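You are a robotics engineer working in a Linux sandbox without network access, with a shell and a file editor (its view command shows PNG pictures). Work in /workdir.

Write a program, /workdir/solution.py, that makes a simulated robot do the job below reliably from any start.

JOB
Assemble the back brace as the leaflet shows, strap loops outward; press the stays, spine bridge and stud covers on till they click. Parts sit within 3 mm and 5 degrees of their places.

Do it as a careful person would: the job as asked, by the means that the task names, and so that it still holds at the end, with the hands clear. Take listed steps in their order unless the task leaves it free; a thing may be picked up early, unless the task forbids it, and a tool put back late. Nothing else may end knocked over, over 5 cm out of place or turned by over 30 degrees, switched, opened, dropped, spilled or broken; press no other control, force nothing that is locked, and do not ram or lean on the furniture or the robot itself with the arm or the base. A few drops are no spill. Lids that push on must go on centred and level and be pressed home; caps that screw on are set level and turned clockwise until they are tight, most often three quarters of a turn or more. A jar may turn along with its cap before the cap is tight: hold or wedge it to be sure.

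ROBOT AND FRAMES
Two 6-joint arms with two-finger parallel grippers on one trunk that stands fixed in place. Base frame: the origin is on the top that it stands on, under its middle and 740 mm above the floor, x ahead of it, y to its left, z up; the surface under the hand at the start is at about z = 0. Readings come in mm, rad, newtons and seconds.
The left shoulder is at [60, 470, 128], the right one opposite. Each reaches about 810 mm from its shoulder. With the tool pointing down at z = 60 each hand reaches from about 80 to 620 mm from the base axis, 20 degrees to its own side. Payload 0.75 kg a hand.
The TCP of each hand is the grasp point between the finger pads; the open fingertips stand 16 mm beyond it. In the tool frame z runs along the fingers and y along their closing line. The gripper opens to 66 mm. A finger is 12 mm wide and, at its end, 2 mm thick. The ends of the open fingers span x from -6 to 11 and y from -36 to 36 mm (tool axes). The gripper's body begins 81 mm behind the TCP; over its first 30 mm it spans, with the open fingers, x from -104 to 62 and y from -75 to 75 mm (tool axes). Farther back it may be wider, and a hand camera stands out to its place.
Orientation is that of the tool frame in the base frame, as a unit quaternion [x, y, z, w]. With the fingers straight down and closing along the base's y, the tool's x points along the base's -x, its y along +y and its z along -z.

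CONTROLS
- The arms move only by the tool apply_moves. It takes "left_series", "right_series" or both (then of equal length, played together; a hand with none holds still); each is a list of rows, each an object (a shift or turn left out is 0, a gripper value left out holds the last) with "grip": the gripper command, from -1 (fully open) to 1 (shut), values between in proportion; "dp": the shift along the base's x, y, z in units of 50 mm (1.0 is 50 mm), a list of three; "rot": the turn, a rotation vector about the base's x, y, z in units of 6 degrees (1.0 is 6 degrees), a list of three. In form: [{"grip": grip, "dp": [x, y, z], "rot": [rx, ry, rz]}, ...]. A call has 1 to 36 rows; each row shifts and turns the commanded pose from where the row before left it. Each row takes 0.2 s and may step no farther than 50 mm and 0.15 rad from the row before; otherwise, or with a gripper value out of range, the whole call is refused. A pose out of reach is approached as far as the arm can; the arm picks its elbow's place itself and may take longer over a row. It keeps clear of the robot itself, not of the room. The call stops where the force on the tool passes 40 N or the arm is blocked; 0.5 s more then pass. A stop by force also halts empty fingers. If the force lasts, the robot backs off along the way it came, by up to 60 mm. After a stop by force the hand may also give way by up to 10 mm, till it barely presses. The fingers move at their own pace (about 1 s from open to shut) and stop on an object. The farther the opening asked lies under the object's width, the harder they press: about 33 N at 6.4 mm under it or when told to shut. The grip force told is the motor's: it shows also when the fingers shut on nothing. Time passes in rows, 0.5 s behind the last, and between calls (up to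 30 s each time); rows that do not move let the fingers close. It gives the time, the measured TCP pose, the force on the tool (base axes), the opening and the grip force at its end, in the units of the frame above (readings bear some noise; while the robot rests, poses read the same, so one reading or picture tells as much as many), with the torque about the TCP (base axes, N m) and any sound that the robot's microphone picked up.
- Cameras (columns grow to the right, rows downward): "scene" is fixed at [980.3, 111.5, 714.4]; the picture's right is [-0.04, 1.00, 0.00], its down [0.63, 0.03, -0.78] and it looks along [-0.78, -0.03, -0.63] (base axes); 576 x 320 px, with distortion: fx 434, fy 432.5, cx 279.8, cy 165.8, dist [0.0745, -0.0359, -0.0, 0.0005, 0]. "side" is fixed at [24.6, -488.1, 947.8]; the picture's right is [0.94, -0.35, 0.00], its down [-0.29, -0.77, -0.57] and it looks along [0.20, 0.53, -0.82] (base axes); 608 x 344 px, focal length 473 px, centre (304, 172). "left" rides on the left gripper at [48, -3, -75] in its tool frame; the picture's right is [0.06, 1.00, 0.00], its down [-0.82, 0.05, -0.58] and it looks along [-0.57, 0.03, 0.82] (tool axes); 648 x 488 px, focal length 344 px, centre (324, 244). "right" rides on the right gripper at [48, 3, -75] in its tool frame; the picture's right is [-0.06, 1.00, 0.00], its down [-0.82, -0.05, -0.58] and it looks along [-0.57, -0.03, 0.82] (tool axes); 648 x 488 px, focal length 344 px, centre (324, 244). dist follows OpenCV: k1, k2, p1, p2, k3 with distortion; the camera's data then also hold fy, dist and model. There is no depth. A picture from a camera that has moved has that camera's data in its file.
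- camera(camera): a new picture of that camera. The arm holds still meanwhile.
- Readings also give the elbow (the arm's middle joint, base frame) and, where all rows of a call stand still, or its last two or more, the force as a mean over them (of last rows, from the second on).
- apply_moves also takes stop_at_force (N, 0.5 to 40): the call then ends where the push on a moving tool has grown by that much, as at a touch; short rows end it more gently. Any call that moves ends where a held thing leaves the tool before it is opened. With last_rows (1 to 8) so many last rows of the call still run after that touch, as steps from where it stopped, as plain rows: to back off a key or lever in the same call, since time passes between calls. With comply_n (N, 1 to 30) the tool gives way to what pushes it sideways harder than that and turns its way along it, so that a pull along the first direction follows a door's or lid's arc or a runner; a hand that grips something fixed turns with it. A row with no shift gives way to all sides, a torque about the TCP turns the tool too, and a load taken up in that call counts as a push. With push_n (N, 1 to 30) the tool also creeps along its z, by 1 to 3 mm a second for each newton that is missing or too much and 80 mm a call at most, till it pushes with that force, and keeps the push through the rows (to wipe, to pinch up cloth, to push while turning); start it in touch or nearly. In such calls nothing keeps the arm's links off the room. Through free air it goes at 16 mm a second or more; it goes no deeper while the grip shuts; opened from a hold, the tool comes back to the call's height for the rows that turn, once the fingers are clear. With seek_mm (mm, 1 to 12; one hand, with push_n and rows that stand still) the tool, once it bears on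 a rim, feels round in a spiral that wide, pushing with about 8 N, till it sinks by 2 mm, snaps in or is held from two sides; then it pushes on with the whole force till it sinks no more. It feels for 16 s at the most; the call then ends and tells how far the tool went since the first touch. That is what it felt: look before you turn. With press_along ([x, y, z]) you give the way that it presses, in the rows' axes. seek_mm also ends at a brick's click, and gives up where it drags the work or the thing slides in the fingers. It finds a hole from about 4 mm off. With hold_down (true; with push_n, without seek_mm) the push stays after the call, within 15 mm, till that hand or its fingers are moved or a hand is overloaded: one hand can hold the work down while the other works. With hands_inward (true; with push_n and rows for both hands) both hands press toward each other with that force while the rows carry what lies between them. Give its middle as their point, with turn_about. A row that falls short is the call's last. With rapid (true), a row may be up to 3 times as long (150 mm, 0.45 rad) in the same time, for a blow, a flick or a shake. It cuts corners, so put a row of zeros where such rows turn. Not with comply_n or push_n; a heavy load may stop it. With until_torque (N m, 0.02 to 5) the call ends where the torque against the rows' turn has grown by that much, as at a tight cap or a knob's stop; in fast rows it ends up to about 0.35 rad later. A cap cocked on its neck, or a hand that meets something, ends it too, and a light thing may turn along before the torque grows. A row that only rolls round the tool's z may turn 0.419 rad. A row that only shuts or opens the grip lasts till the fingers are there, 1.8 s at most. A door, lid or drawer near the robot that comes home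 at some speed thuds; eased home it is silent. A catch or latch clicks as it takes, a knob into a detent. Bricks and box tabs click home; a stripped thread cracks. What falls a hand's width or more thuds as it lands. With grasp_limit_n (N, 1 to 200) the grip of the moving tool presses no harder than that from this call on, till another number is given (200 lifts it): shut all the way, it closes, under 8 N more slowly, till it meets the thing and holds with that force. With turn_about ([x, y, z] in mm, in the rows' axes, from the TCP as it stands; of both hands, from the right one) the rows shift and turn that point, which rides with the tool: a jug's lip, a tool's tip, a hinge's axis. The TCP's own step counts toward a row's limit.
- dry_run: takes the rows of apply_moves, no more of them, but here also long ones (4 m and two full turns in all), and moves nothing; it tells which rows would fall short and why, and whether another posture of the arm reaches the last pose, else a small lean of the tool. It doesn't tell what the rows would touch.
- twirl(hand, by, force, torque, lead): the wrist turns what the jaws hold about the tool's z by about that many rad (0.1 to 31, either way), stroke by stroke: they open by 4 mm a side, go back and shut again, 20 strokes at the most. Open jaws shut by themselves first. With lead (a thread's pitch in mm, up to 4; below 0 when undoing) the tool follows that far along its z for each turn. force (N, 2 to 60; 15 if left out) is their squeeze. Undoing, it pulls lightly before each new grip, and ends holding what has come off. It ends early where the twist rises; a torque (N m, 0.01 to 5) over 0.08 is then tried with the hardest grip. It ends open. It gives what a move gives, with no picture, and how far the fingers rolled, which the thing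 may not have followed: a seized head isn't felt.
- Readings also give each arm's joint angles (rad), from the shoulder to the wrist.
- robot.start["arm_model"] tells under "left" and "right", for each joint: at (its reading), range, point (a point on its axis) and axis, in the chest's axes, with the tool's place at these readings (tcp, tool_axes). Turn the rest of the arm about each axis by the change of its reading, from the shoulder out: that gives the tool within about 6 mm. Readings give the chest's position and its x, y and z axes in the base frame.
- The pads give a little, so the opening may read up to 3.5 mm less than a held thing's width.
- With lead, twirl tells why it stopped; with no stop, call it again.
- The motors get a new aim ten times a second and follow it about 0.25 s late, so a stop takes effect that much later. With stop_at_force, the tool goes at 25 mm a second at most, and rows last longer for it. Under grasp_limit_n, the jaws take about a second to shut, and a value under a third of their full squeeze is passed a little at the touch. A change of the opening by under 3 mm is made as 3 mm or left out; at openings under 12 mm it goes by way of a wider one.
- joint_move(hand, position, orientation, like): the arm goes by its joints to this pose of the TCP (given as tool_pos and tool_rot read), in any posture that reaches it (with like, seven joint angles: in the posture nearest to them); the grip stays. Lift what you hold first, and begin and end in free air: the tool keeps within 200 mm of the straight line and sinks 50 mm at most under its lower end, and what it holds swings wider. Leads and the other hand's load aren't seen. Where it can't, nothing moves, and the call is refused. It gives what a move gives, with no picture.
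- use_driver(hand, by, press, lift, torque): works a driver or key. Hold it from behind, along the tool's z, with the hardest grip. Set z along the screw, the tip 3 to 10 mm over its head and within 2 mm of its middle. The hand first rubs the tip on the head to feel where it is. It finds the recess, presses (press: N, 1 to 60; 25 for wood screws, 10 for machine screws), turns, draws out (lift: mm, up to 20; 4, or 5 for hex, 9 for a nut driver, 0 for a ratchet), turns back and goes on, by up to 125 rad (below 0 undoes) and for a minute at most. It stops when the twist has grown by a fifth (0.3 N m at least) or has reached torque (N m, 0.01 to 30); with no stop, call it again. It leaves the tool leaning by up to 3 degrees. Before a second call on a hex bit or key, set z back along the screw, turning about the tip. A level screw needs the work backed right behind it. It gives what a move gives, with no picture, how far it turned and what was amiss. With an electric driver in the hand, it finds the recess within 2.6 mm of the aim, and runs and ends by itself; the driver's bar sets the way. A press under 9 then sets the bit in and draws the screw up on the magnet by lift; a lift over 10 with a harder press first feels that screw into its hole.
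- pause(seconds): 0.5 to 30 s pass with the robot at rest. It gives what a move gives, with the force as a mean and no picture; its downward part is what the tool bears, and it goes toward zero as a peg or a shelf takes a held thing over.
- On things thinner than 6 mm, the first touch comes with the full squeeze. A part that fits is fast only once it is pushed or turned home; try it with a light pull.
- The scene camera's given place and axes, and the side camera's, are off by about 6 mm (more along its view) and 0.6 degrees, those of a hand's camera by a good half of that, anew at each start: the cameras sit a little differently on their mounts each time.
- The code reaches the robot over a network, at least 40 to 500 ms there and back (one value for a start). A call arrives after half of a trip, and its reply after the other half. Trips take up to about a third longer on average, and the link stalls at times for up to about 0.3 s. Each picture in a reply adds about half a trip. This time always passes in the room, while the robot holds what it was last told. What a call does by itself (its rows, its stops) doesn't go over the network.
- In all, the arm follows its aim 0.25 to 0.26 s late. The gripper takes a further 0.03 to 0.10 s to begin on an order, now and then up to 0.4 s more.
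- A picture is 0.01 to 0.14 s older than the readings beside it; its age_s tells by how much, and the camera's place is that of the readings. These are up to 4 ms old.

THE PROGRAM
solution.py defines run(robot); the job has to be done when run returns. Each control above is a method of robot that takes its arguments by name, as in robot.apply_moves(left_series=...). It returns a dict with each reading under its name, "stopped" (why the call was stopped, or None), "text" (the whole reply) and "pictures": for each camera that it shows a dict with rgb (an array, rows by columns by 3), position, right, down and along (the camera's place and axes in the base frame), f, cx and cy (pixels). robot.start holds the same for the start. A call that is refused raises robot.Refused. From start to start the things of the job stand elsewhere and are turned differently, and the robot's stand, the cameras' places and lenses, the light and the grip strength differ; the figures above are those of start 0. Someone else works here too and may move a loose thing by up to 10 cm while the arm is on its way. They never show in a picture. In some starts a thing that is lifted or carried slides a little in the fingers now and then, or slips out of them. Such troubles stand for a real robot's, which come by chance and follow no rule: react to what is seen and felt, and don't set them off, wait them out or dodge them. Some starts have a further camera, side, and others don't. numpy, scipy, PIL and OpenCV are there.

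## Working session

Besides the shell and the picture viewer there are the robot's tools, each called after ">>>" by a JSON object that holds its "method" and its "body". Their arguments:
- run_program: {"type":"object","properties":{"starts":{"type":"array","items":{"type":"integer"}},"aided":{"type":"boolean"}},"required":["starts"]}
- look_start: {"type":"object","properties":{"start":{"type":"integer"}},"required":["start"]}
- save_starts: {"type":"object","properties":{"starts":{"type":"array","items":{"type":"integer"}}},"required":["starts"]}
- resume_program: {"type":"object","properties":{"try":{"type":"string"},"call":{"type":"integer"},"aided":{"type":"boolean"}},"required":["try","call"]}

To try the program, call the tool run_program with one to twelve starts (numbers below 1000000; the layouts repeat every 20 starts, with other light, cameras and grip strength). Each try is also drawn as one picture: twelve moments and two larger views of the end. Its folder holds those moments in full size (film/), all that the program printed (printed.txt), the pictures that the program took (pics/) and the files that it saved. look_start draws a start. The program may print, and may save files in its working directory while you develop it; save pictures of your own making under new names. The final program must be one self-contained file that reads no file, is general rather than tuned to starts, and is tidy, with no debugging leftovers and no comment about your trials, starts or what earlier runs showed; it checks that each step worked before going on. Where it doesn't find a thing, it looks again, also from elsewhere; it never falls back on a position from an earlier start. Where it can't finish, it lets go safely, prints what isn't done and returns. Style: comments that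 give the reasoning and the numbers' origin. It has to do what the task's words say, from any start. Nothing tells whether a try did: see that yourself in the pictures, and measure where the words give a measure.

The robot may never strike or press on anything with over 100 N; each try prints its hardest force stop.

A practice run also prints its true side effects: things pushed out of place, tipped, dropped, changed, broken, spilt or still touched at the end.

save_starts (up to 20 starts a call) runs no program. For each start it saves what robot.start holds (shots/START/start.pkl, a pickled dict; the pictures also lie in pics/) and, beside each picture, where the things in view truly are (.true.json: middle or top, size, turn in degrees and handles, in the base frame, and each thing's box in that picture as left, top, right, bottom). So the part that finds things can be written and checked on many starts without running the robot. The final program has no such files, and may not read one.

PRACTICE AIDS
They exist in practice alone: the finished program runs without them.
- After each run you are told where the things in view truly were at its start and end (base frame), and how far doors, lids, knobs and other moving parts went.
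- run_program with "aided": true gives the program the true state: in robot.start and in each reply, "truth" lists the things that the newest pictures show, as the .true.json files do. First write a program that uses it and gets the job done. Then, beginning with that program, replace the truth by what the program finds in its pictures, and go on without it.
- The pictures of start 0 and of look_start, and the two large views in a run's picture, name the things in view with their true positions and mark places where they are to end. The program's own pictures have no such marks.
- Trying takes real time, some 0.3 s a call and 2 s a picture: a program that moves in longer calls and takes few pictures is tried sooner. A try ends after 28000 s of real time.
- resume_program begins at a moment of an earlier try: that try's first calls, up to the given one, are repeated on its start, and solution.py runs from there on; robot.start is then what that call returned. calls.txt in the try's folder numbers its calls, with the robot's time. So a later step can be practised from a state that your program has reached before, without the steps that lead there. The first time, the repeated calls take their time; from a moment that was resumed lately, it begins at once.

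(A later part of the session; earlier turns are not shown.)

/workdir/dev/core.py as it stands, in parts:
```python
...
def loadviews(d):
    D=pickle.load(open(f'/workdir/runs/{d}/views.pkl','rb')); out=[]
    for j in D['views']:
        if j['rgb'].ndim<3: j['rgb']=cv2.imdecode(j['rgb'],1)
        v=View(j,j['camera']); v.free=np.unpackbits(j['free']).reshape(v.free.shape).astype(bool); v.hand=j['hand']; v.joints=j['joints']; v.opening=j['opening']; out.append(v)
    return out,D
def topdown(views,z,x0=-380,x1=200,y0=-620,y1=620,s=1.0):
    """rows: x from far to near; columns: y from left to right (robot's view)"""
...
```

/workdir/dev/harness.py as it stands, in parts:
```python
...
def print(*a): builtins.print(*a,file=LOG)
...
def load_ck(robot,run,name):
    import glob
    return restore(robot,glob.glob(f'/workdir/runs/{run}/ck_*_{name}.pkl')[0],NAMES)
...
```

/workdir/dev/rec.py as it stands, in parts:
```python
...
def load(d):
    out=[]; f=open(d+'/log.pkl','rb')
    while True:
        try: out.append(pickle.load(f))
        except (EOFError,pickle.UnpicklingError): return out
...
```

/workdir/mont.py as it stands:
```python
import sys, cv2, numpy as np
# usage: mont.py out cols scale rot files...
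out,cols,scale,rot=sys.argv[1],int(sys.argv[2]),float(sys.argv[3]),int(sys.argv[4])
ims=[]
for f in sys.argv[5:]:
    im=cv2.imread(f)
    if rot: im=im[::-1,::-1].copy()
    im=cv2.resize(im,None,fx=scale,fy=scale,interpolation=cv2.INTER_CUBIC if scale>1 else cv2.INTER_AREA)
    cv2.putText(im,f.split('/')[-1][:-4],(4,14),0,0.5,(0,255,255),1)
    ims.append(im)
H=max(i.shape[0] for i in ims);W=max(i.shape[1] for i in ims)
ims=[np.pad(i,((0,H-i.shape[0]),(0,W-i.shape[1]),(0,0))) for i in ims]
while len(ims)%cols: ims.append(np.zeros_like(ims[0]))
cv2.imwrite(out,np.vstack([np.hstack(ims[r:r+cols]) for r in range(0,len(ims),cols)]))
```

```bash
cd /workdir; grep -n "^18 " runs/027_start3/log.txt | head -3; awk '/^17 /{f=1} f' runs/027_start3/log.txt | cut -c1-260 | head -60; echo ======; tail -8 runs/027_start11/log.txt | cut -c1-300; echo =====;  grep -B6 -A4 "^Step" runs/027_start1/log.txt | cut -c1-300
```

```text
212:18 stud cover [-230.  179.    0.] ('left', (0, 3.0, 0, 10), 3.4, True)
239:18 stud cover [-230.  180.    0.] ('left', (0, 3.0, 0, -10), 3.9, True)
266:18 stud cover [-231.  181.    0.] ('left', (0, 3.0, 0, 0), 3.9, True)
17 stud cover [-86. 256.   9.] ('left', (0, 3.0, 0, 18), 4.7, True)
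   lying #92 62 0.98 1.0 [-0.2  0.   0.   0.   0.1  0.1] z 9.0
   down @878 z 13.8 F [1. 0. 3.] w 30.0 [-0.3  0.4 -0.2]   
   shut @879 z 12.6 F [ 0. -1.  3.] w 16.6    
   held #93 38 0.87 0.8 [ 0.3 -0.  -0.3  0.2  0.3  0. ] z 66.2
   panel #93 66 1.0 1.0 [-0.4 -0.9 -0.  -0.   0.  -0.1] z -0.0
   lowered 5.8 @893 z 41.7 F [ 1. -0. 10.] w 16.6    [[0.1,0.2,-8.9],[0.2,0.3,-7.0],[-0.0,0.5,-6.0],[-0.2,0.5,-5.9],[-0.2,0.5,-5.8]]
   held #94 38 0.79 0.59 [ 0.  -0.  -0.1  0.   0.3  0. ] z 60.4
   panel #94 63 1.0 1.0 [ 0.1 -0.2  0.  -0.  -0.  -0. ] z 0.0
   lowered 5.8 @906 z 41.7 F [ 2. -1. 10.] w 16.6    [[-0.0,-0.8,-6.9],[-0.5,-0.1,-6.1],[-0.9,0.3,-6.0],[-1.0,0.2,-5.8],[-1.1,0.3,-5.8]]
   held #95 39 0.77 0.56 [-0.1 -0.  -0.  -0.   0.9 -0. ] z 61.9
   panel #95 63 1.0 1.0 [ 0.1 -0.2  0.  -0.  -0.   0. ] z 0.0
   lowered 6.4 @918 z 42.3 F [ 1. -1.  7.] w 16.6    [[1.2,0.1,-6.6],[1.0,0.3,-6.4],[0.3,1.1,-6.4],[-0.1,1.6,-6.4]]
   held #96 39 0.85 0.74 [-0.1  0.   0.1  0.1  0.4  0. ] z 62.1
   panel #96 63 1.0 1.0 [ 0.1  0.   0.   0.  -0.   0. ] z 0.0
   lowered 0.4 @931 z 36.2 F [ 1. -0.  4.] w 16.6    [[0.1,0.3,-8.4],[-0.0,-0.1,-6.3],[-0.3,-0.0,-4.8],[-0.7,-0.4,-2.6],[-1.1,-0.3,-0.4]]
   seated #97 66 0.98 1.0 [-0.4  0.6  0.8  0.   0.3  0. ] z 32.8
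   touch left (0, 12.5, 0, 26) 1.2 @949 z 47.0 F [-1.  2.  8.] w 0.0    [[0.0,0.5,-3.2],[0.2,0.3,-1.6],[-0.0,0.4,-1.5],[-0.3,0.7,-1.3],[-0.4,0.8,-1.2]]
   pushed @953 z 45.2 F [ 1.  0. 23.] w 0.0 [ 1.2 -1.5  0.4]  snap [[2.0,-2.0,10.0,1.5,-1.1,0.8],[0.0,-1.0,13.0,1.8,-2.1,0.6],[2.0,-1.0,18.0,1.5,-2.1,1.0],[1.0,0.0,23.0,1.5,-2.4,1.8]]
18 stud cover [-230.  179.    0.] ('left', (0, 3.0, 0, 10), 3.4, True)
   lying #98 68 0.57 0.51 [ 1.2  0.2  0.2 -0.   0.  -0. ] z 0.3
   down @965 z 4.9 F [ 0. -1.  2.] w 30.5 [ 0.4  0.9 -0.7]   
   shut @966 z 4.4 F [-0. -1.  4.] w 15.8    
   held #99 35 0.63 0.03 [-0.6 -0.1  1.6 -0.  -1.2 -0. ] z 69.8
   panel #99 89 0.96 0.93 [-0.3  1.6 -0.1  0.  -0.   0.1] z -0.1
   lowered 7.1 @979 z 43.3 F [-0. -1. 11.] w 15.8    [[-0.1,0.1,-7.2],[-0.3,0.5,-7.1],[-0.8,1.0,-7.1],[-0.9,1.1,-7.1]]
   held #100 35 0.63 0.03 [-0.6 -0.1  1.6 -0.  -1.1 -0. ] z 64.2
   panel #100 92 0.95 0.89 [-0.2 -0.3 -0.1  0.  -0.  -0. ] z -0.1
   lowered 7.0 @991 z 43.1 F [-2.  3.  9.] w 15.8    [[0.1,-0.6,-7.0],[-0.1,-0.1,-7.0],[-0.2,-0.0,-7.0],[-0.5,0.5,-7.0]]
   held #101 35 0.63 0.03 [-0.6 -0.1  1.6 -0.  -1.  -0. ] z 64.3
   panel #101 92 0.96 0.92 [ 0.3 -0.2 -0.   0.  -0.   0.1] z -0.0
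   lowered 7.1 @1004 z 43.3 F [ 1. -1. 12.] w 15.8    [[-0.2,-0.5,-8.3],[-0.4,0.1,-7.0],[-0.6,0.5,-7.0],[-0.6,0.6,-6.9],[-1.0,1.0,-7.1]]
   held #102 35 0.63 0.03 [-0.6 -0.1  1.6 -0.  -1.2 -0. ] z 66.2
   panel #102 88 0.97 0.95 [ 0.1  0.  -0.2  0.  -0.   0.1] z -0.2
   lowered 7.0 @1016 z 43.1 F [-0.  0.  9.] w 15.8    [[0.2,-0.3,-7.2],[0.2,-0.3,-7.1],[-0.1,0.3,-7.1],[-0.9,0.8,-7.0]]
   held #103 36 0.64 0.03 [-0.6 -0.1  1.7 -0.  -1.4 -0. ] z 63.5
   panel #103 91 0.95 0.89 [ 0.  -0.3 -0.1  0.  -0.  -0. ] z -0.1
   lowered 6.8 @1028 z 42.9 F [ 1. -1. 10.] w 15.8    [[-0.4,0.2,-6.9],[-0.7,0.8,-6.8],[-0.8,0.8,-6.8],[-0.8,0.7,-6.8]]
   held #104 35 0.63 0.03 [-0.6 -0.1  1.7 -0.  -1.  -0. ] z 63.6
   panel #104 92 0.95 0.89 [-0.2  0.   0.   0.  -0.  -0. ] z 0.0
   lowered 7.0 @1041 z 43.2 F [ 0. -0. 10.] w 15.8    [[-0.1,-0.2,-8.7],[-0.3,-0.0,-7.2],[-0.3,0.0,-7.1],[-0.5,0.4,-7.1],[-1.1,1.6,-7.0]]
   held #105 35 0.66 0.05 [-0.6 -0.1  1.7  0.  -0.8 -0. ] z 63.0
   panel #105 92 0.95 0.89 [ 0.3  0.  -0.2  0.  -0.   0. ] z -0.2
   lowered 6.9 @1054 z 43.1 F [ 2. -2. 12.] w 15.8    [[-0.2,0.1,-8.8],[-0.4,0.4,-6.9],[-0.5,0.7,-6.9],[-0.8,1.2,-6.9],[-0.9,1.2,-6.9]]
Step 19: the stud cover would not go on.
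   stock 1 of 1 [('cover', -230, 180, 0, 0)]
18 stud cover [-230.  180.    0.] ('left', (0, 3.0, 0, -10), 3.9, True)
   lying #116 67 0.52 0.48 [ 0.5  1.  -0.2  0.   0.   0. ] z 0.2
   down @1102 z 3.9 F [ 1. -0.  2.] w 29.8 [ 0.1 -0.3  0.2]   [[-0.1,0.3,-0.3]]
   shut @1103 z 3.4 F [1. 0. 6.] w 16.7    
   held #117 40 0.65 0.37 [-1.1 -0.   1.  -0.  10.6 -0. ] z 66.5
   panel #117 132 0.95 0.94 [ 0.  -0.2 -0.1 -0.  -0.  -0. ] z -0.1
   lowered 8.4 @1116 z 42.7 F [ 1. -2.  9.] w 16.7    [[-0.3,-0.2,-8.8],[-0.5,-0.2,-8.8],[-0.9,1.3,-8.4],[-1.0,1.3,-8.4]]
   held #118 40 0.68 0.48 [-0.1  0.   0.1 -0.   0.3  0. ] z 58.5
   panel #118 111 0.98 1.0 [ 0.1  0.1  0.  -0.  -0.  -0. ] z 0.0
   lowered 8.8 @1129 z 42.9 F [-1. -2. 10.] w 16.7    [[0.7,1.0,-11.8],[0.9,0.2,-8.9],[0.8,0.2,-8.9],[0.7,0.3,-8.9],[0.6,0.3,-8.8]]
   held #119 40 0.55 0.23 [-0.   0.   0.  -0.   0.1 -0. ] z 59.5
   panel #119 113 0.94 0.93 [ 0.1 -0.2  0.  -0.  -0.   0. ] z 0.0
   lowered 8.8 @1141 z 43.0 F [ 0. -2. 11.] w 16.7    [[0.3,0.4,-8.9],[0.2,0.4,-8.9],[0.2,0.4,-8.8],[0.1,0.5,-8.8]]
   held #120 40 0.6 0.32 [-0.  -0.   0.  -0.   0.1  0. ] z 60.2
======
   held #47 47 0.81 0.49 [-0.7 -0.2 -0.1  0.1  0.4 -0. ] z 53.8
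   panel #47 77 0.96 0.98 [ 0.  -0.2 -0.1  0.   0.   0. ] z -0.1
   carrier #47 194 0.92 0.73 [ 0.3  0.1 -0.1  0.1  0.  -0. ] z 12.9
   lowered -0.2 @445 z 19.7 F [0. 1. 2.] w 20.8    [[0.6,-0.0,-11.2],[0.6,-0.4,-7.4],[0.1,0.2,-7.0],[0.0,0.1,-4.0],[0.1,0.2,0.2]]
   seated #48 64 0.92 0.86 [-0.  -0.1  0.7  0.1 -0.2 -0. ] z 18.7
8 pulley [-197. -106.    7.] ('left', (0, 2.0, 0, -18), 4.8, True)
Not fitted: pulley (step 9), pulley (step 10), pulley (step 11), pulley (step 12), pulley (step 13), pulley cover (step 14), pulley cover (step 15), stud cover (step 16), stud cover (step 17), stud cover (step 18), stud cover (step 19).
done 8 cpu 30 MB 330
=====
   carrier #65 205 0.97 0.93 [ 0.3 -0.5 -0.  -0.   0.   0. ] z 13.0
   lowered 0.2 @647 z 18.6 F [1. 1. 6.] w 19.8    [[0.2,-0.3,-9.8],[0.4,-0.2,-8.2],[0.9,0.9,-4.2],[1.0,1.2,-0.9],[0.2,-0.1,-0.2]]
   seated #66 61 0.9 0.84 [-1.3 -0.7  0.8  0.  -0.3 -0. ] z 18.8
   stock 6 of 6 [('cover', 1, 92, 6, 2), ('cover', -161, 330, 9, 0), ('cover', -330, 201, 0, 0), ('cover', -271, 141, 0, 0), ('cover', -231, 140, 0, 0), ('cover', 56, -355, 9, 0)]
13 pulley cover [ 1. 92.  6.] ('left', (0, 8.5, 0, 10), 9.9, True)
   lying #77 161 0.66 0.18 [-0.2 -3.1  0.   0.2 -0.3  1.2] z 6.0
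Step 14: the pulley cover is no longer where it was.
   stock 6 of 6 [('cover', -161, 329, 8, 0), ('cover', -331, 201, 0, 0), ('cover', -271, 141, -1, 0), ('cover', -231, 140, -1, 0), ('cover', 56, -354, 9, 0), ('cover', 25, -270, 17, 0)]
13 pulley cover [  25. -270.   17.] ('right', (-25, 5.0, 0, 34), 10.1, True)
   lying #88 214 1.0 1.0 [-0.3 -0.1 -0.7 -0.   0.4 -0. ] z 16.3
   down @710 z 24.0 F [0. 0. 3.] w 47.6 [-0.  -0.2  0.2]   
--
   seated #102 66 0.95 0.95 [ 0.4  0.1  0.5  0.1 -0.  -0. ] z 32.5
   touch right (0, 12.5, 0, 0) 1.0 @910 z 44.5 F [ 2.  2. 12.] w 0.0    [[-0.4,0.1,-5.1],[-0.8,-0.2,-2.7],[-1.0,-0.7,-1.1],[-1.1,-0.9,-1.0],[-1.1,-0.8,-1.0],[-1.2,-0.8,-1.0]]
   pushed @914 z 43.6 F [ 2.  1. 27.] w 0.0 [-1.2 -0.5 -0.1]  snap [[-0.0,-2.0,14.0,-0.1,0.0,0.0],[-3.0,-3.0,16.0,-0.2,0.1,0.0],[-3.0,-3.0,19.0,-0.2,0.2,0.0],[2.0,1.0,27.0,-0.1,0.3,0.9]]
18 stud cover [-231.  140.   -1.] ('right', (0, 3.0, 0, 18), 3.8, True)
   lying #103 62 0.97 1.0 [-0.5  0.1  0.5  0.  -0.  -0. ] z -0.1
   down @923 z 3.5 F [-0. -7.  0.] w 29.9 [-0.8  3.1  1. ]   
Step 19: the fingers met something on the way down to the stud cover.
   stock 1 of 1 [('cover', -231, 140, 0, 0)]
18 stud cover [-231.  140.   -0.] ('right', (0, 3.0, 0, -18), 5.1, True)
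   lying #114 64 1.0 1.0 [-0.1 -0.4  0.3  0.  -0.1 -0. ] z -0.0
   down @958 z 2.4 F [-2. -6.  1.] w 29.9 [1.8 1.7 2.1]   
```

```bash
cd /workdir; cat > dev/calls.py <<'E'
import sys; sys.path.insert(0,'/workdir/dev')
import numpy as np, rec
np.set_printoptions(precision=3,suppress=True,linewidth=220)
L=rec.load('/workdir/runs/'+sys.argv[1]); a,b=int(sys.argv[2]),int(sys.argv[3]); off=int(sys.argv[4]) if len(sys.argv)>4 else 0
for i in range(a,b+1):
    name,kw,r=L[i-off]
    if name=='camera': print(i,'camera'); continue
    h='left' if 'left_series' in kw or kw.get('hand')=='left' else 'right'
    rows=kw.get(h+'_series',[]); dp=sum((np.array(x.get('dp',[0,0,0.]))*50 for x in rows),np.zeros(3))
    print(i,h[0],len(rows),dp.round(1),np.array(r[h+'_tool_pos']),'F',r[h+'_force'],np.array(r[h+'_joint angles']),r[h+'_grip_width'],r['stopped'] or '',r.get('heard') or '', [l for l in r['text'].splitlines() if 'short' in l or 'clear' in l or 'reach' in l][:1] or '')
E
python dev/calls.py 027_start1 915 924; python dev/calls.py 027_start1 950 959; cd runs/027_start3; python ../../mont.py /tmp/m.png 3 0.55 0 fit_092_lying.jpg fit_098_lying.jpg fit_099_held.jpg >/dev/null; ls /tmp/m.png
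```

```text
915 r 6 [ 8.   6.7 31. ] [ 447.2 -138.1   58.3] F [1.0, 0.5, 4.3] [ 0.723  0.651  0.     1.168 -0.035  1.377 -0.134] 0.0   
916 r 4 [ 0.5  0.9 34.7] [ 446.7 -138.5   78.9] F [-0.4, 0.1, -2.3] [ 0.723  0.642  0.     1.112 -0.035  1.454 -0.134] 0.0   
917 r 13 [-299.8  202.2   -9.2] [151.2  64.4  72.4] F [0.2, 7.2, -0.2] [ 1.422  0.545  0.     1.325 -0.068  1.026  0.044] 66.0   
918 camera
919 r 2 [  9.8  23.7 -16.3] [156.9  85.5  65.2] F [-1.6, -7.6, -0.7] [ 1.419  0.62   0.     1.22  -0.068  1.04   0.049] 29.9   
920 r 4 [ -3.5  -3.1 -32. ] [157.2  85.5  38.1] F [0.3, 0.7, 1.2] [ 1.419  0.653  0.     1.257 -0.072  0.974  0.051] 29.9   
921 r 1 [-1.6  1.4  8.9] [156.6  85.2  37.4] F [1.0, 5.2, -0.5] [ 1.419  0.653  0.     1.26  -0.068  0.972  0.047] 29.9   
922 r 6 [  1.2  -1.1 -25.2] [156.4  82.9  19.4] F [-0.3, -4.8, 0.5] [ 1.419  0.675  0.     1.278 -0.072  0.941  0.054] 29.9   
923 r 3 [-0.6  2.4 -1.5] [157.   82.7  15.4] F [-0.4, -7.0, 0.4] [ 1.419  0.684  0.     1.276 -0.075  0.941  0.054] 29.9   
924 r 2 [ 3.  -1.3  0.2] [157.   83.   15.5] F [-0.2, -5.0, -0.1] [ 1.419  0.684  0.     1.274 -0.075  0.941  0.054] 29.9   
950 r 19 [ -34.7  443.8 -170.5] [170.4  62.8  76.4] F [-2.0, -4.4, -0.4] [1.29  0.6   0.    1.216 0.229 1.164 2.157] 66.0   
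951 camera
952 r 2 [-11.3  16.4 -14.2] [158.5  79.8  62.1] F [-1.9, -7.7, -1.0] [1.323 0.667 0.    1.147 0.22  1.164 2.192] 29.9   
953 r 4 [  0.3  -2.5 -30.6] [158.2  81.2  38.1] F [0.8, 0.4, 2.0] [1.323 0.696 0.    1.178 0.229 1.105 2.171] 29.9   
954 r 1 [0.4 0.3 3.6] [158.1  81.1  37.9] F [0.5, 0.8, 1.3] [1.323 0.696 0.    1.178 0.23  1.105 2.171] 29.9   
955 r 5 [  0.1  -0.1 -20.4] [158.6  81.1  21.1] F [0.3, 1.4, 2.3] [1.323 0.716 0.    1.201 0.23  1.061 2.171] 29.9   
956 r 3 [ 0.4 -1.1 -1.7] [157.4  79.7  17.6] F [0.5, 1.0, 0.4] [1.323 0.716 0.    1.211 0.237 1.052 2.159] 29.9   
957 r 3 [ 3.5 -0.5 -1.5] [157.8  77.1  14.9] F [-1.6, -4.6, 1.2] [1.319 0.719 0.    1.215 0.241 1.058 2.161] 29.9   
958 r 3 [-2.3  1.9 -1.4] [156.7  77.9  11.5] F [-1.9, -5.8, 1.0] [1.319 0.728 0.    1.21  0.25  1.059 2.162] 29.9   
959 r 1 [0. 0. 0.] [156.8  78.4  11.8] F [-2.7, -6.3, 0.2] [1.319 0.73  0.    1.21  0.25  1.058 2.162] 16.9   
/tmp/m.png
```

View /tmp/m.png

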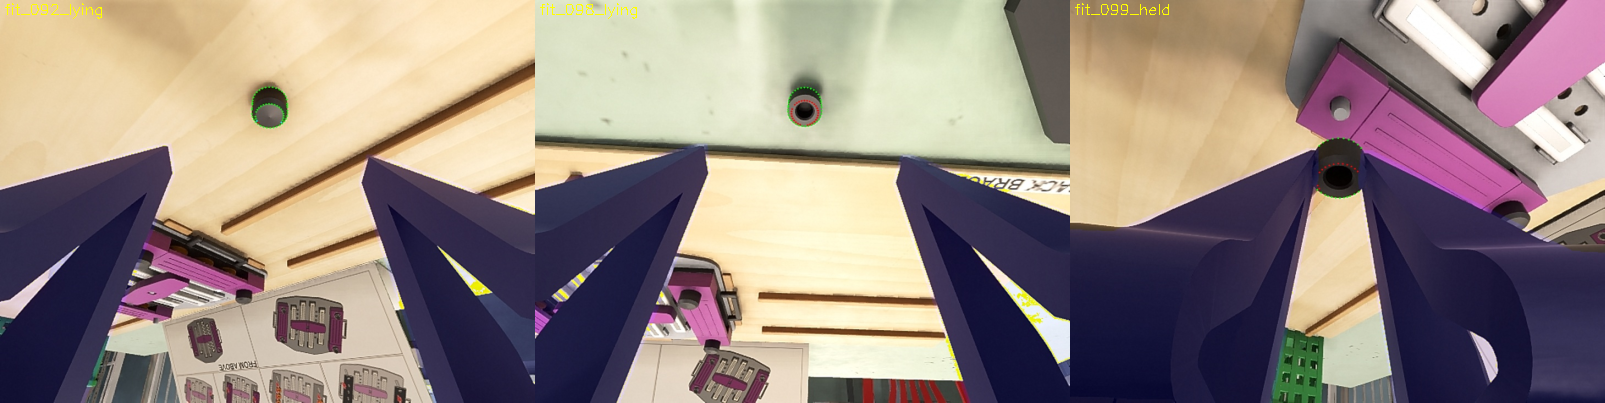

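```bash
cd /workdir; head -3 runs/027_start3/log.txt | cut -c1-400; grep -h stock runs/027_start3/log.txt | head -4 | cut -c1-300; grep -h -m1 stock runs/023_start3/log.txt runs/024_start3/log.txt | cut -c1-400; cat > /tmp/c.py <<'E'
import sys; sys.path.insert(0,'/workdir/dev')
from exp import *
vs,D=loadviews('027_start3')
S=[i for i,j in enumerate(D['views']) if j.get('survey')]
ims=[]
for grp in (S[:10],S[10:20]):
    ims.append(topdown([vs[i] for i in grp],8,-330,-40,100,420,0.6))
cv2.imwrite('/tmp/m.png',np.hstack(ims))
E
python /tmp/c.py; python -c "
import json
j=json.load(open('shots/3/pics/000_scene.true.json')); print(j.keys()); print([t for t in j['things'] if 'stud' in t['name']])"; ls shots/3/pics
```

```text
   stock 19 of 19 [('ulley', -260, 15, 0, 0), ('ulley', -239, -284, 0, 0), ('ulley', -271, -181, 0, 0), ('ulley', -238, -69, 0, 0), ('cover', -239, 258, 0, 0), ('cover', -142, 289, 9, 0), ('ulley', -200, -238, 5, 33), ('cover', -86, 256, 9, 0), ('cover', 77, -290, 8, 0), ('cover', -230, 179, 0, 0), ('ulley', -97, -291, 9, 0), ('cover', -16, -373, 9, 0)]
0 long stay [ 24. 366.  17.] ('left', (22, 2.5, 0, 0), 3.3, True)
   lying #24 149 1.0 1.0 [ 0.7 -0.3 -0.   0.   0.2  0. ] z 17.0
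   stock 19 of 19 [('ulley', -260, 15, 0, 0), ('ulley', -239, -284, 0, 0), ('ulley', -271, -181, 0, 0), ('ulley', -238, -69, 0, 0), ('cover', -239, 258, 0, 0), ('cover', -142, 289, 9, 0), ('ulley', -200, -238, 5, 33), ('cover', -86, 256, 9, 0), ('cover', 77, -290, 8, 0), ('cover', -230, 179, 0, 0), 
   stock 6 of 6 [('cover', -239, 258, 0, 0), ('cover', -142, 289, 8, 0), ('cover', -86, 256, 9, 0), ('cover', 77, -290, 8, 0), ('cover', -230, 179, 0, 0), ('cover', -15, -373, 9, 1)]
   stock 1 of 1 [('cover', -230, 180, 0, 0)]
   stock 1 of 1 [('cover', -231, 181, 0, 0)]
   stock 19 of 19 [('ulley', -239, -284, 0, 0), ('ulley', -271, -181, 0, 0), ('ulley', -238, -70, 0, 0), ('ulley', -260, 15, 0, 0), ('cover', -142, 289, 9, 0), ('cover', -239, 258, 0, 0), ('ulley', -200, -238, 5, 33), ('cover', -86, 256, 9, 0), ('cover', 77, -290, 8, 0), ('cover', -230, 179, 0, 0), ('ulley', -97, -291, 9, 0), ('cover', -16, -374, 10, 0)]
   stock 19 of 19 [('ulley', -259, 15, 0, 0), ('ulley', -239, -284, 0, 0), ('ulley', -271, -181, 0, 0), ('ulley', -238, -70, 0, 0), ('cover', -142, 289, 9, 0), ('cover', -239, 258, 0, 0), ('ulley', -200, -238, 5, 32), ('cover', -86, 256, 9, 0), ('cover', 77, -290, 8, 0), ('cover', -230, 179, 0, 0), ('ulley', -97, -292, 9, 0), ('cover', -15, -373, 9, 0)]
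dict_keys(['time_s', 'things'])
[{'name': 'stud cover', 'centre': [238.0, 394.0, 15.0], 'size': [18.0, 18.0, 12.0], 'yaw': -35.0, 'tilt': 0, 'foot_top_z': [9.0, 21.0], 'box': [393, 195, 401, 203]}, {'name': 'stud cover', 'centre': [141.0, 363.0, 6.0], 'size': [18.0, 18.0, 12.0], 'yaw': 160.0, 'tilt': 0, 'foot_top_z': [0.0, 12.0], 'box': [395, 170, 403, 177]}]
000_left.json
000_left.png
000_left.true.json
000_right.json
000_right.png
000_right.true.json
000_scene.json
000_scene.png
000_scene.true.json
000_side.json
000_side.png
000_side.true.json
```

View /tmp/m.png

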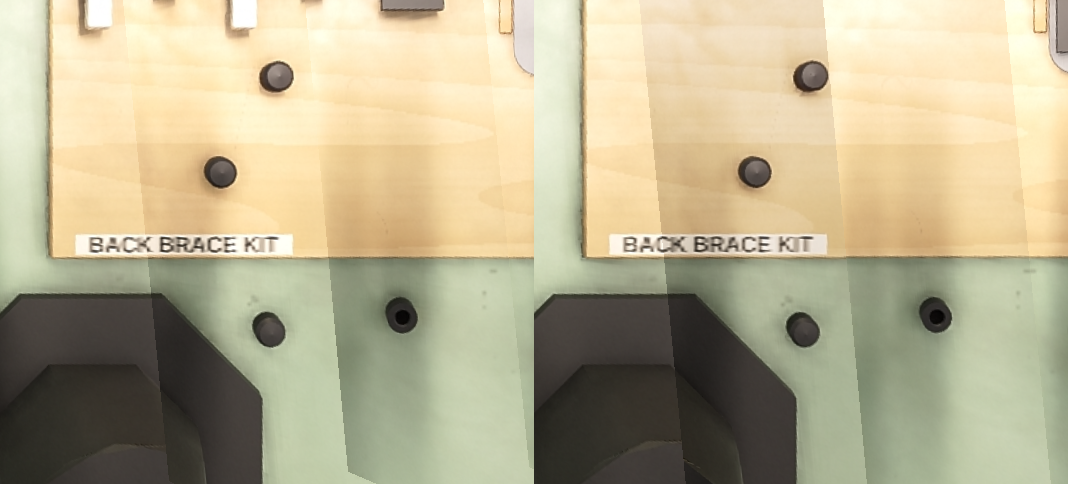

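```bash
cd /workdir; cat > /tmp/f.py <<'E'
import sys; sys.path.insert(0,'/workdir/dev')
from harness import *
from builtins import print
class R: pass
for run in sys.argv[1:]:
  for s in (0,5,9,13,15,17,18):
    try: job=load_ck(R(),run,f's{s}')
    except IndexError: continue
    print(run,s,*[f'{a.hand[0]} fr {(a.friction/FRICTION).round(2)} dr {(a.drift*1000).round(1)}' for a in job.arms])
E
python /tmp/f.py 027_start1 027_start3; grep -h "down @" runs/027_start*/log.txt runs/024_start14/log.txt | sed 's/.*w [0-9.]* //' | cut -c1-20 | tr -d '[]' | python -c "
import sys,numpy as np
a=np.array([[float(x) for x in l.split()[:3]] for l in sys.stdin]); print(len(a),a.std(0),np.sort(np.abs(a).max(1))[-12:])"
```

```text
027_start1 0 l fr [1.02 0.82 0.91 0.76 1.02 0.98] dr [ 1.1 -2.4 -0.7 -0.5  0.   2.5] r fr [1.35 0.67 0.86 0.69 0.87 1.09] dr [ 0.8 -2.5 -0.3 -0.6 -1.6 -0.6]
027_start1 5 l fr [0.81 0.98 0.84 0.59 0.54 0.79] dr [ 2.9 -1.1  2.7 -1.3 -2.4  1.4] r fr [0.98 0.89 1.2  0.57 0.9  1.24] dr [-1.3  2.5 -4.  -0.7  1.1 -0.7]
027_start1 9 l fr [1.01 1.   0.91 0.55 0.5  1.01] dr [ 3.4 -1.1  4.1 -0.7 -4.   3. ] r fr [0.94 0.9  1.1  0.5  0.78 0.96] dr [-1.4  3.3 -1.8 -1.4 -2.3  2.4]
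027_start1 13 l fr [1.19 1.03 1.03 0.54 1.16 1.02] dr [ 4.   0.4  1.   0.2 -1.8  2.2] r fr [1.09 0.71 1.09 0.62 0.66 1.26] dr [-1.8  2.   2.  -1.2 -6.  -0.2]
027_start1 15 l fr [1.22 0.79 0.94 0.58 0.91 1.31] dr [ 5.2 -2.3  0.6  0.7 -1.2  2.5] r fr [1.04 0.71 1.44 0.73 1.46 1.24] dr [ -0.5   5.8  11.6  -0.9 -20.6   2.3]
027_start1 17 l fr [1.05 0.66 0.87 0.67 0.75 0.67] dr [ 3.6  3.7 -6.7 -0.4  2.1  2.1] r fr [1.01 0.67 1.44 0.62 2.   1.21] dr [ -0.6   5.1  14.   -0.3 -23.    2.1]
027_start1 18 l fr [1.23 0.59 0.79 0.67 1.05 0.51] dr [ 4.8  2.5 -5.2 -0.4  1.   3.3] r fr [0.9  0.8  1.65 0.5  1.52 1.1 ] dr [ -0.5  10.   17.9  -0.7 -31.    2. ]
027_start3 0 l fr [1.2  0.61 0.98 0.89 0.91 1.22] dr [ 0.3 -3.3  0.1 -1.3 -2.  -0.7] r fr [1.21 1.05 1.18 1.06 1.02 1.34] dr [ 1.5 -1.3 -2.  -1.1  1.5  0.9]
027_start3 5 l fr [0.64 1.05 1.04 0.56 0.5  0.7 ] dr [ 3.   1.3  2.  -2.2 -3.5  2.7] r fr [1.32 0.98 1.14 1.06 1.02 1.44] dr [ 0.8 -2.5 -1.5 -1.1  1.5  0.1]
027_start3 9 l fr [0.65 1.   1.22 0.54 0.87 0.93] dr [ 0.8  1.3  0.8 -1.8 -0.9  1.3] r fr [1.32 0.98 1.14 1.06 1.02 1.44] dr [ 0.8 -2.5 -1.5 -1.1  1.5  0.1]
027_start3 13 l fr [0.58 0.94 1.18 0.5  0.5  0.75] dr [ 0.8 -1.2  2.2 -1.5 -3.4 -0.3] r fr [0.93 0.9  0.97 0.53 1.01 1.32] dr [-2.  -0.4 -1.9  2.2  1.5 -5.4]
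027_start3 15 l fr [0.59 0.94 1.27 0.53 0.75 0.61] dr [-0.8  0.6  0.7 -0.9  0.6 -0.8] r fr [1.16 0.83 1.01 0.5  1.2  1.32] dr [-3.6  2.5 -7.2  0.3  4.9 -4.3]
027_start3 17 l fr [0.97 0.83 1.37 0.55 0.87 0.73] dr [ 0.4 -1.5  2.6 -0.7 -4.8 -2. ] r fr [1.16 0.83 1.01 0.5  1.2  1.32] dr [-3.6  2.5 -7.2  0.3  4.9 -4.3]
027_start3 18 l fr [0.99 0.83 1.27 0.51 1.06 0.82] dr [-0.1 -1.6  8.8  0.2 -7.1 -3.9] r fr [1.16 0.83 1.01 0.5  1.2  1.32] dr [-3.6  2.5 -7.2  0.3  4.9 -4.3]
75 [0.63690083 0.78446471 0.68324195] [1.3 1.3 1.5 1.5 1.6 1.9 2.1 2.1 2.4 2.7 2.7 3.1]
```

```bash
cd /workdir; ls runs/027_start1/ck_* | tail -6 | tr '\n' ' '; python - <<'E'
import sys,re,collections; sys.path.insert(0,'/workdir/dev')
import rec
for run in ('027_start1','027_start3'):
    L=rec.load('/workdir/runs/'+run)
    c=collections.defaultdict(list)
    for i,(n,kw,r) in enumerate(L[1:],1):
        for l in r['text'].splitlines():
            k=re.sub(r'-?[\d.]+','#',l)[:150]
            c[k].append(i)
    for k,v in c.items():
        if len(v)<100: print(run,len(v),v[:12],k)
    print(set(k for n,kw,r in L for k in r))
E
```

```text
runs/027_start1/ck_0652_s13.pkl runs/027_start1/ck_0736_s14.pkl runs/027_start1/ck_0767_s15.pkl runs/027_start1/ck_0816_s16.pkl runs/027_start1/ck_0865_s17.pkl runs/027_start1/ck_0916_s18.pkl 027_start1 9 [104, 192, 250, 331, 384, 814, 863, 914, 993] heard: snap
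027_start1 1 [712] right hand out of reach, approached as far as the arm can: row # (row #: joint # at its end (# is at the shoulder); short by # mm and # rad)
{'left_tool_pos', 'right_elbow', 'left_joint angles', 'left_grip_width', 'left_grip_force', 'right hand out of reach, approached as far as the arm can', 'right_ft_torque', 'pictures', 'left_tool_rot', 'left_ft_torque', 'arm_model', 'chest axes', 'left_elbow', "left joints allow a turn about the tool's z of", 'right_grip_force', 'right_mean force', 'truth', 'right_force', 'taken', 'right_joint angles', 'right_tool_pos', 'right_tool_rot', 'left_force', 'stopped', 't', 'right_grip_width', 'chest position', "right joints allow a turn about the tool's z of", 'text', 'heard', 'left_mean force'}
027_start3 8 [107, 159, 210, 261, 312, 815, 866, 953] heard: snap
{'left_tool_pos', 'right_elbow', 'left_joint angles', 'left_grip_width', 'left_grip_force', 'right_ft_torque', 'pictures', 'left_tool_rot', 'left_ft_torque', 'arm_model', 'chest axes', 'left_elbow', "left joints allow a turn about the tool's z of", 'right_grip_force', 'right_mean force', 'truth', 'right_force', 'taken', 'right_joint angles', 'right_tool_pos', 'right_tool_rot', 'left_force', 'stopped', 't', 'right_grip_width', 'chest position', "right joints allow a turn about the tool's z of", 'text', 'heard', 'left_mean force'}
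```

```bash
cd /workdir; python dev/calls.py 027_start1 709 716 | cut -c1-330; python - <<'E'
import sys,pickle
st=pickle.load(open('/workdir/shots/1/start.pkl','rb')); print(st['arm_model']['right']['range'])
E
sed -n '/^13 pulley cover \[  25/,/^14/p' runs/027_start1/log.txt | cut -c1-200
```

```text
709 r 3 [-0.   0.2 -3. ] [ 438.5 -318.5   46.2] F [0.1, 0.3, 2.4] [ 0.316  0.709  0.     1.232  0.136  1.808 -2.923] 47.6   
710 r 3 [ 0.7 -1.6 -3.2] [ 438.7 -318.6   42.8] F [0.4, 0.4, 3.1] [ 0.316  0.714  0.     1.234  0.136  1.801 -2.923] 47.6   
711 r 1 [0. 0. 0.] [ 438.7 -318.7   42.3] F [0.9, 1.4, 5.4] [ 0.316  0.716  0.     1.234  0.136  1.801 -2.923] 34.8   
712 r 10 [ -3.7   2.8 165.7] [ 438.9 -317.4  179.6] F [0.5, -0.5, -3.1] [ 0.316  0.616  0.     0.946  0.168  2.189 -2.845] 34.8   ['right hand out of reach, approached as far as the arm can: row 10 (row 10: joint 5 at its end (1 is at the shoulder); short by 14.0 mm and 0.0 rad)']
713 r 31 [-95.9 331.3   6. ] [341.   14.  190.7] F [-3.1, -7.9, -2.0] [ 1.243  0.597  0.     0.935 -0.586  1.447  1.203] 34.8   
714 r 9 [  21.7   27.4 -113.8] [357.3  41.1  77.4] F [-3.7, -8.6, -0.8] [ 1.232  0.798  0.     0.955 -0.618  1.274  1.312] 34.8   
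715 camera
716 r 1 [-1.2 -1.1  8.7] [356.9  40.2  76.7] F [-0.8, -3.9, -2.6] [ 1.23   0.798  0.     0.955 -0.613  1.279  1.312] 34.8   
[[-3.05433, 3.05433], [-1.81514, 1.22173], [0.0, 0.0], [0.03491, 3.10669], [-3.05433, 3.05433], [-1.8326, 2.19911], [-3.05433, 3.05433]]
13 pulley cover [  25. -270.   17.] ('right', (-25, 5.0, 0, 34), 10.1, True)
   lying #88 214 1.0 1.0 [-0.3 -0.1 -0.7 -0.   0.4 -0. ] z 16.3
   down @710 z 24.0 F [0. 0. 3.] w 47.6 [-0.  -0.2  0.2]   
   shut @711 z 23.5 F [1. 1. 5.] w 34.8    
   travel 180 False @711 z 23.5 F [1. 1. 5.] w 34.8    
   held #89 189 0.87 0.68 [ 1.5  0.7  0.5  0.  -0.2  0.2] z 54.6
   panel #89 77 0.96 0.98 [ 0.7 -0.  -0.   0.  -0.  -0.2] z -0.0
   lowered 9.2 @731 z 33.1 F [-3. -2.  4.] w 34.8    [[-0.2,0.5,-23.7],[-0.4,-1.2,-22.6],[0.2,-0.1,-19.5],[0.1,-0.2,-19.1],[0.1,-0.4,-16.1],[0.1,-0.4,-15.4],[-0.2,-0.4,-12.6],[-0.3,-0.6,-11.6],[-0.1,-
   seated #90 150 1.0 1.0 [ 0.1  1.  -0.3  0.1  0.1 -0.4] z 17.7
14 pulley cover [  56. -354.    9.] ('right', (53, 8.5, 0, 10), 7.7, True)
```

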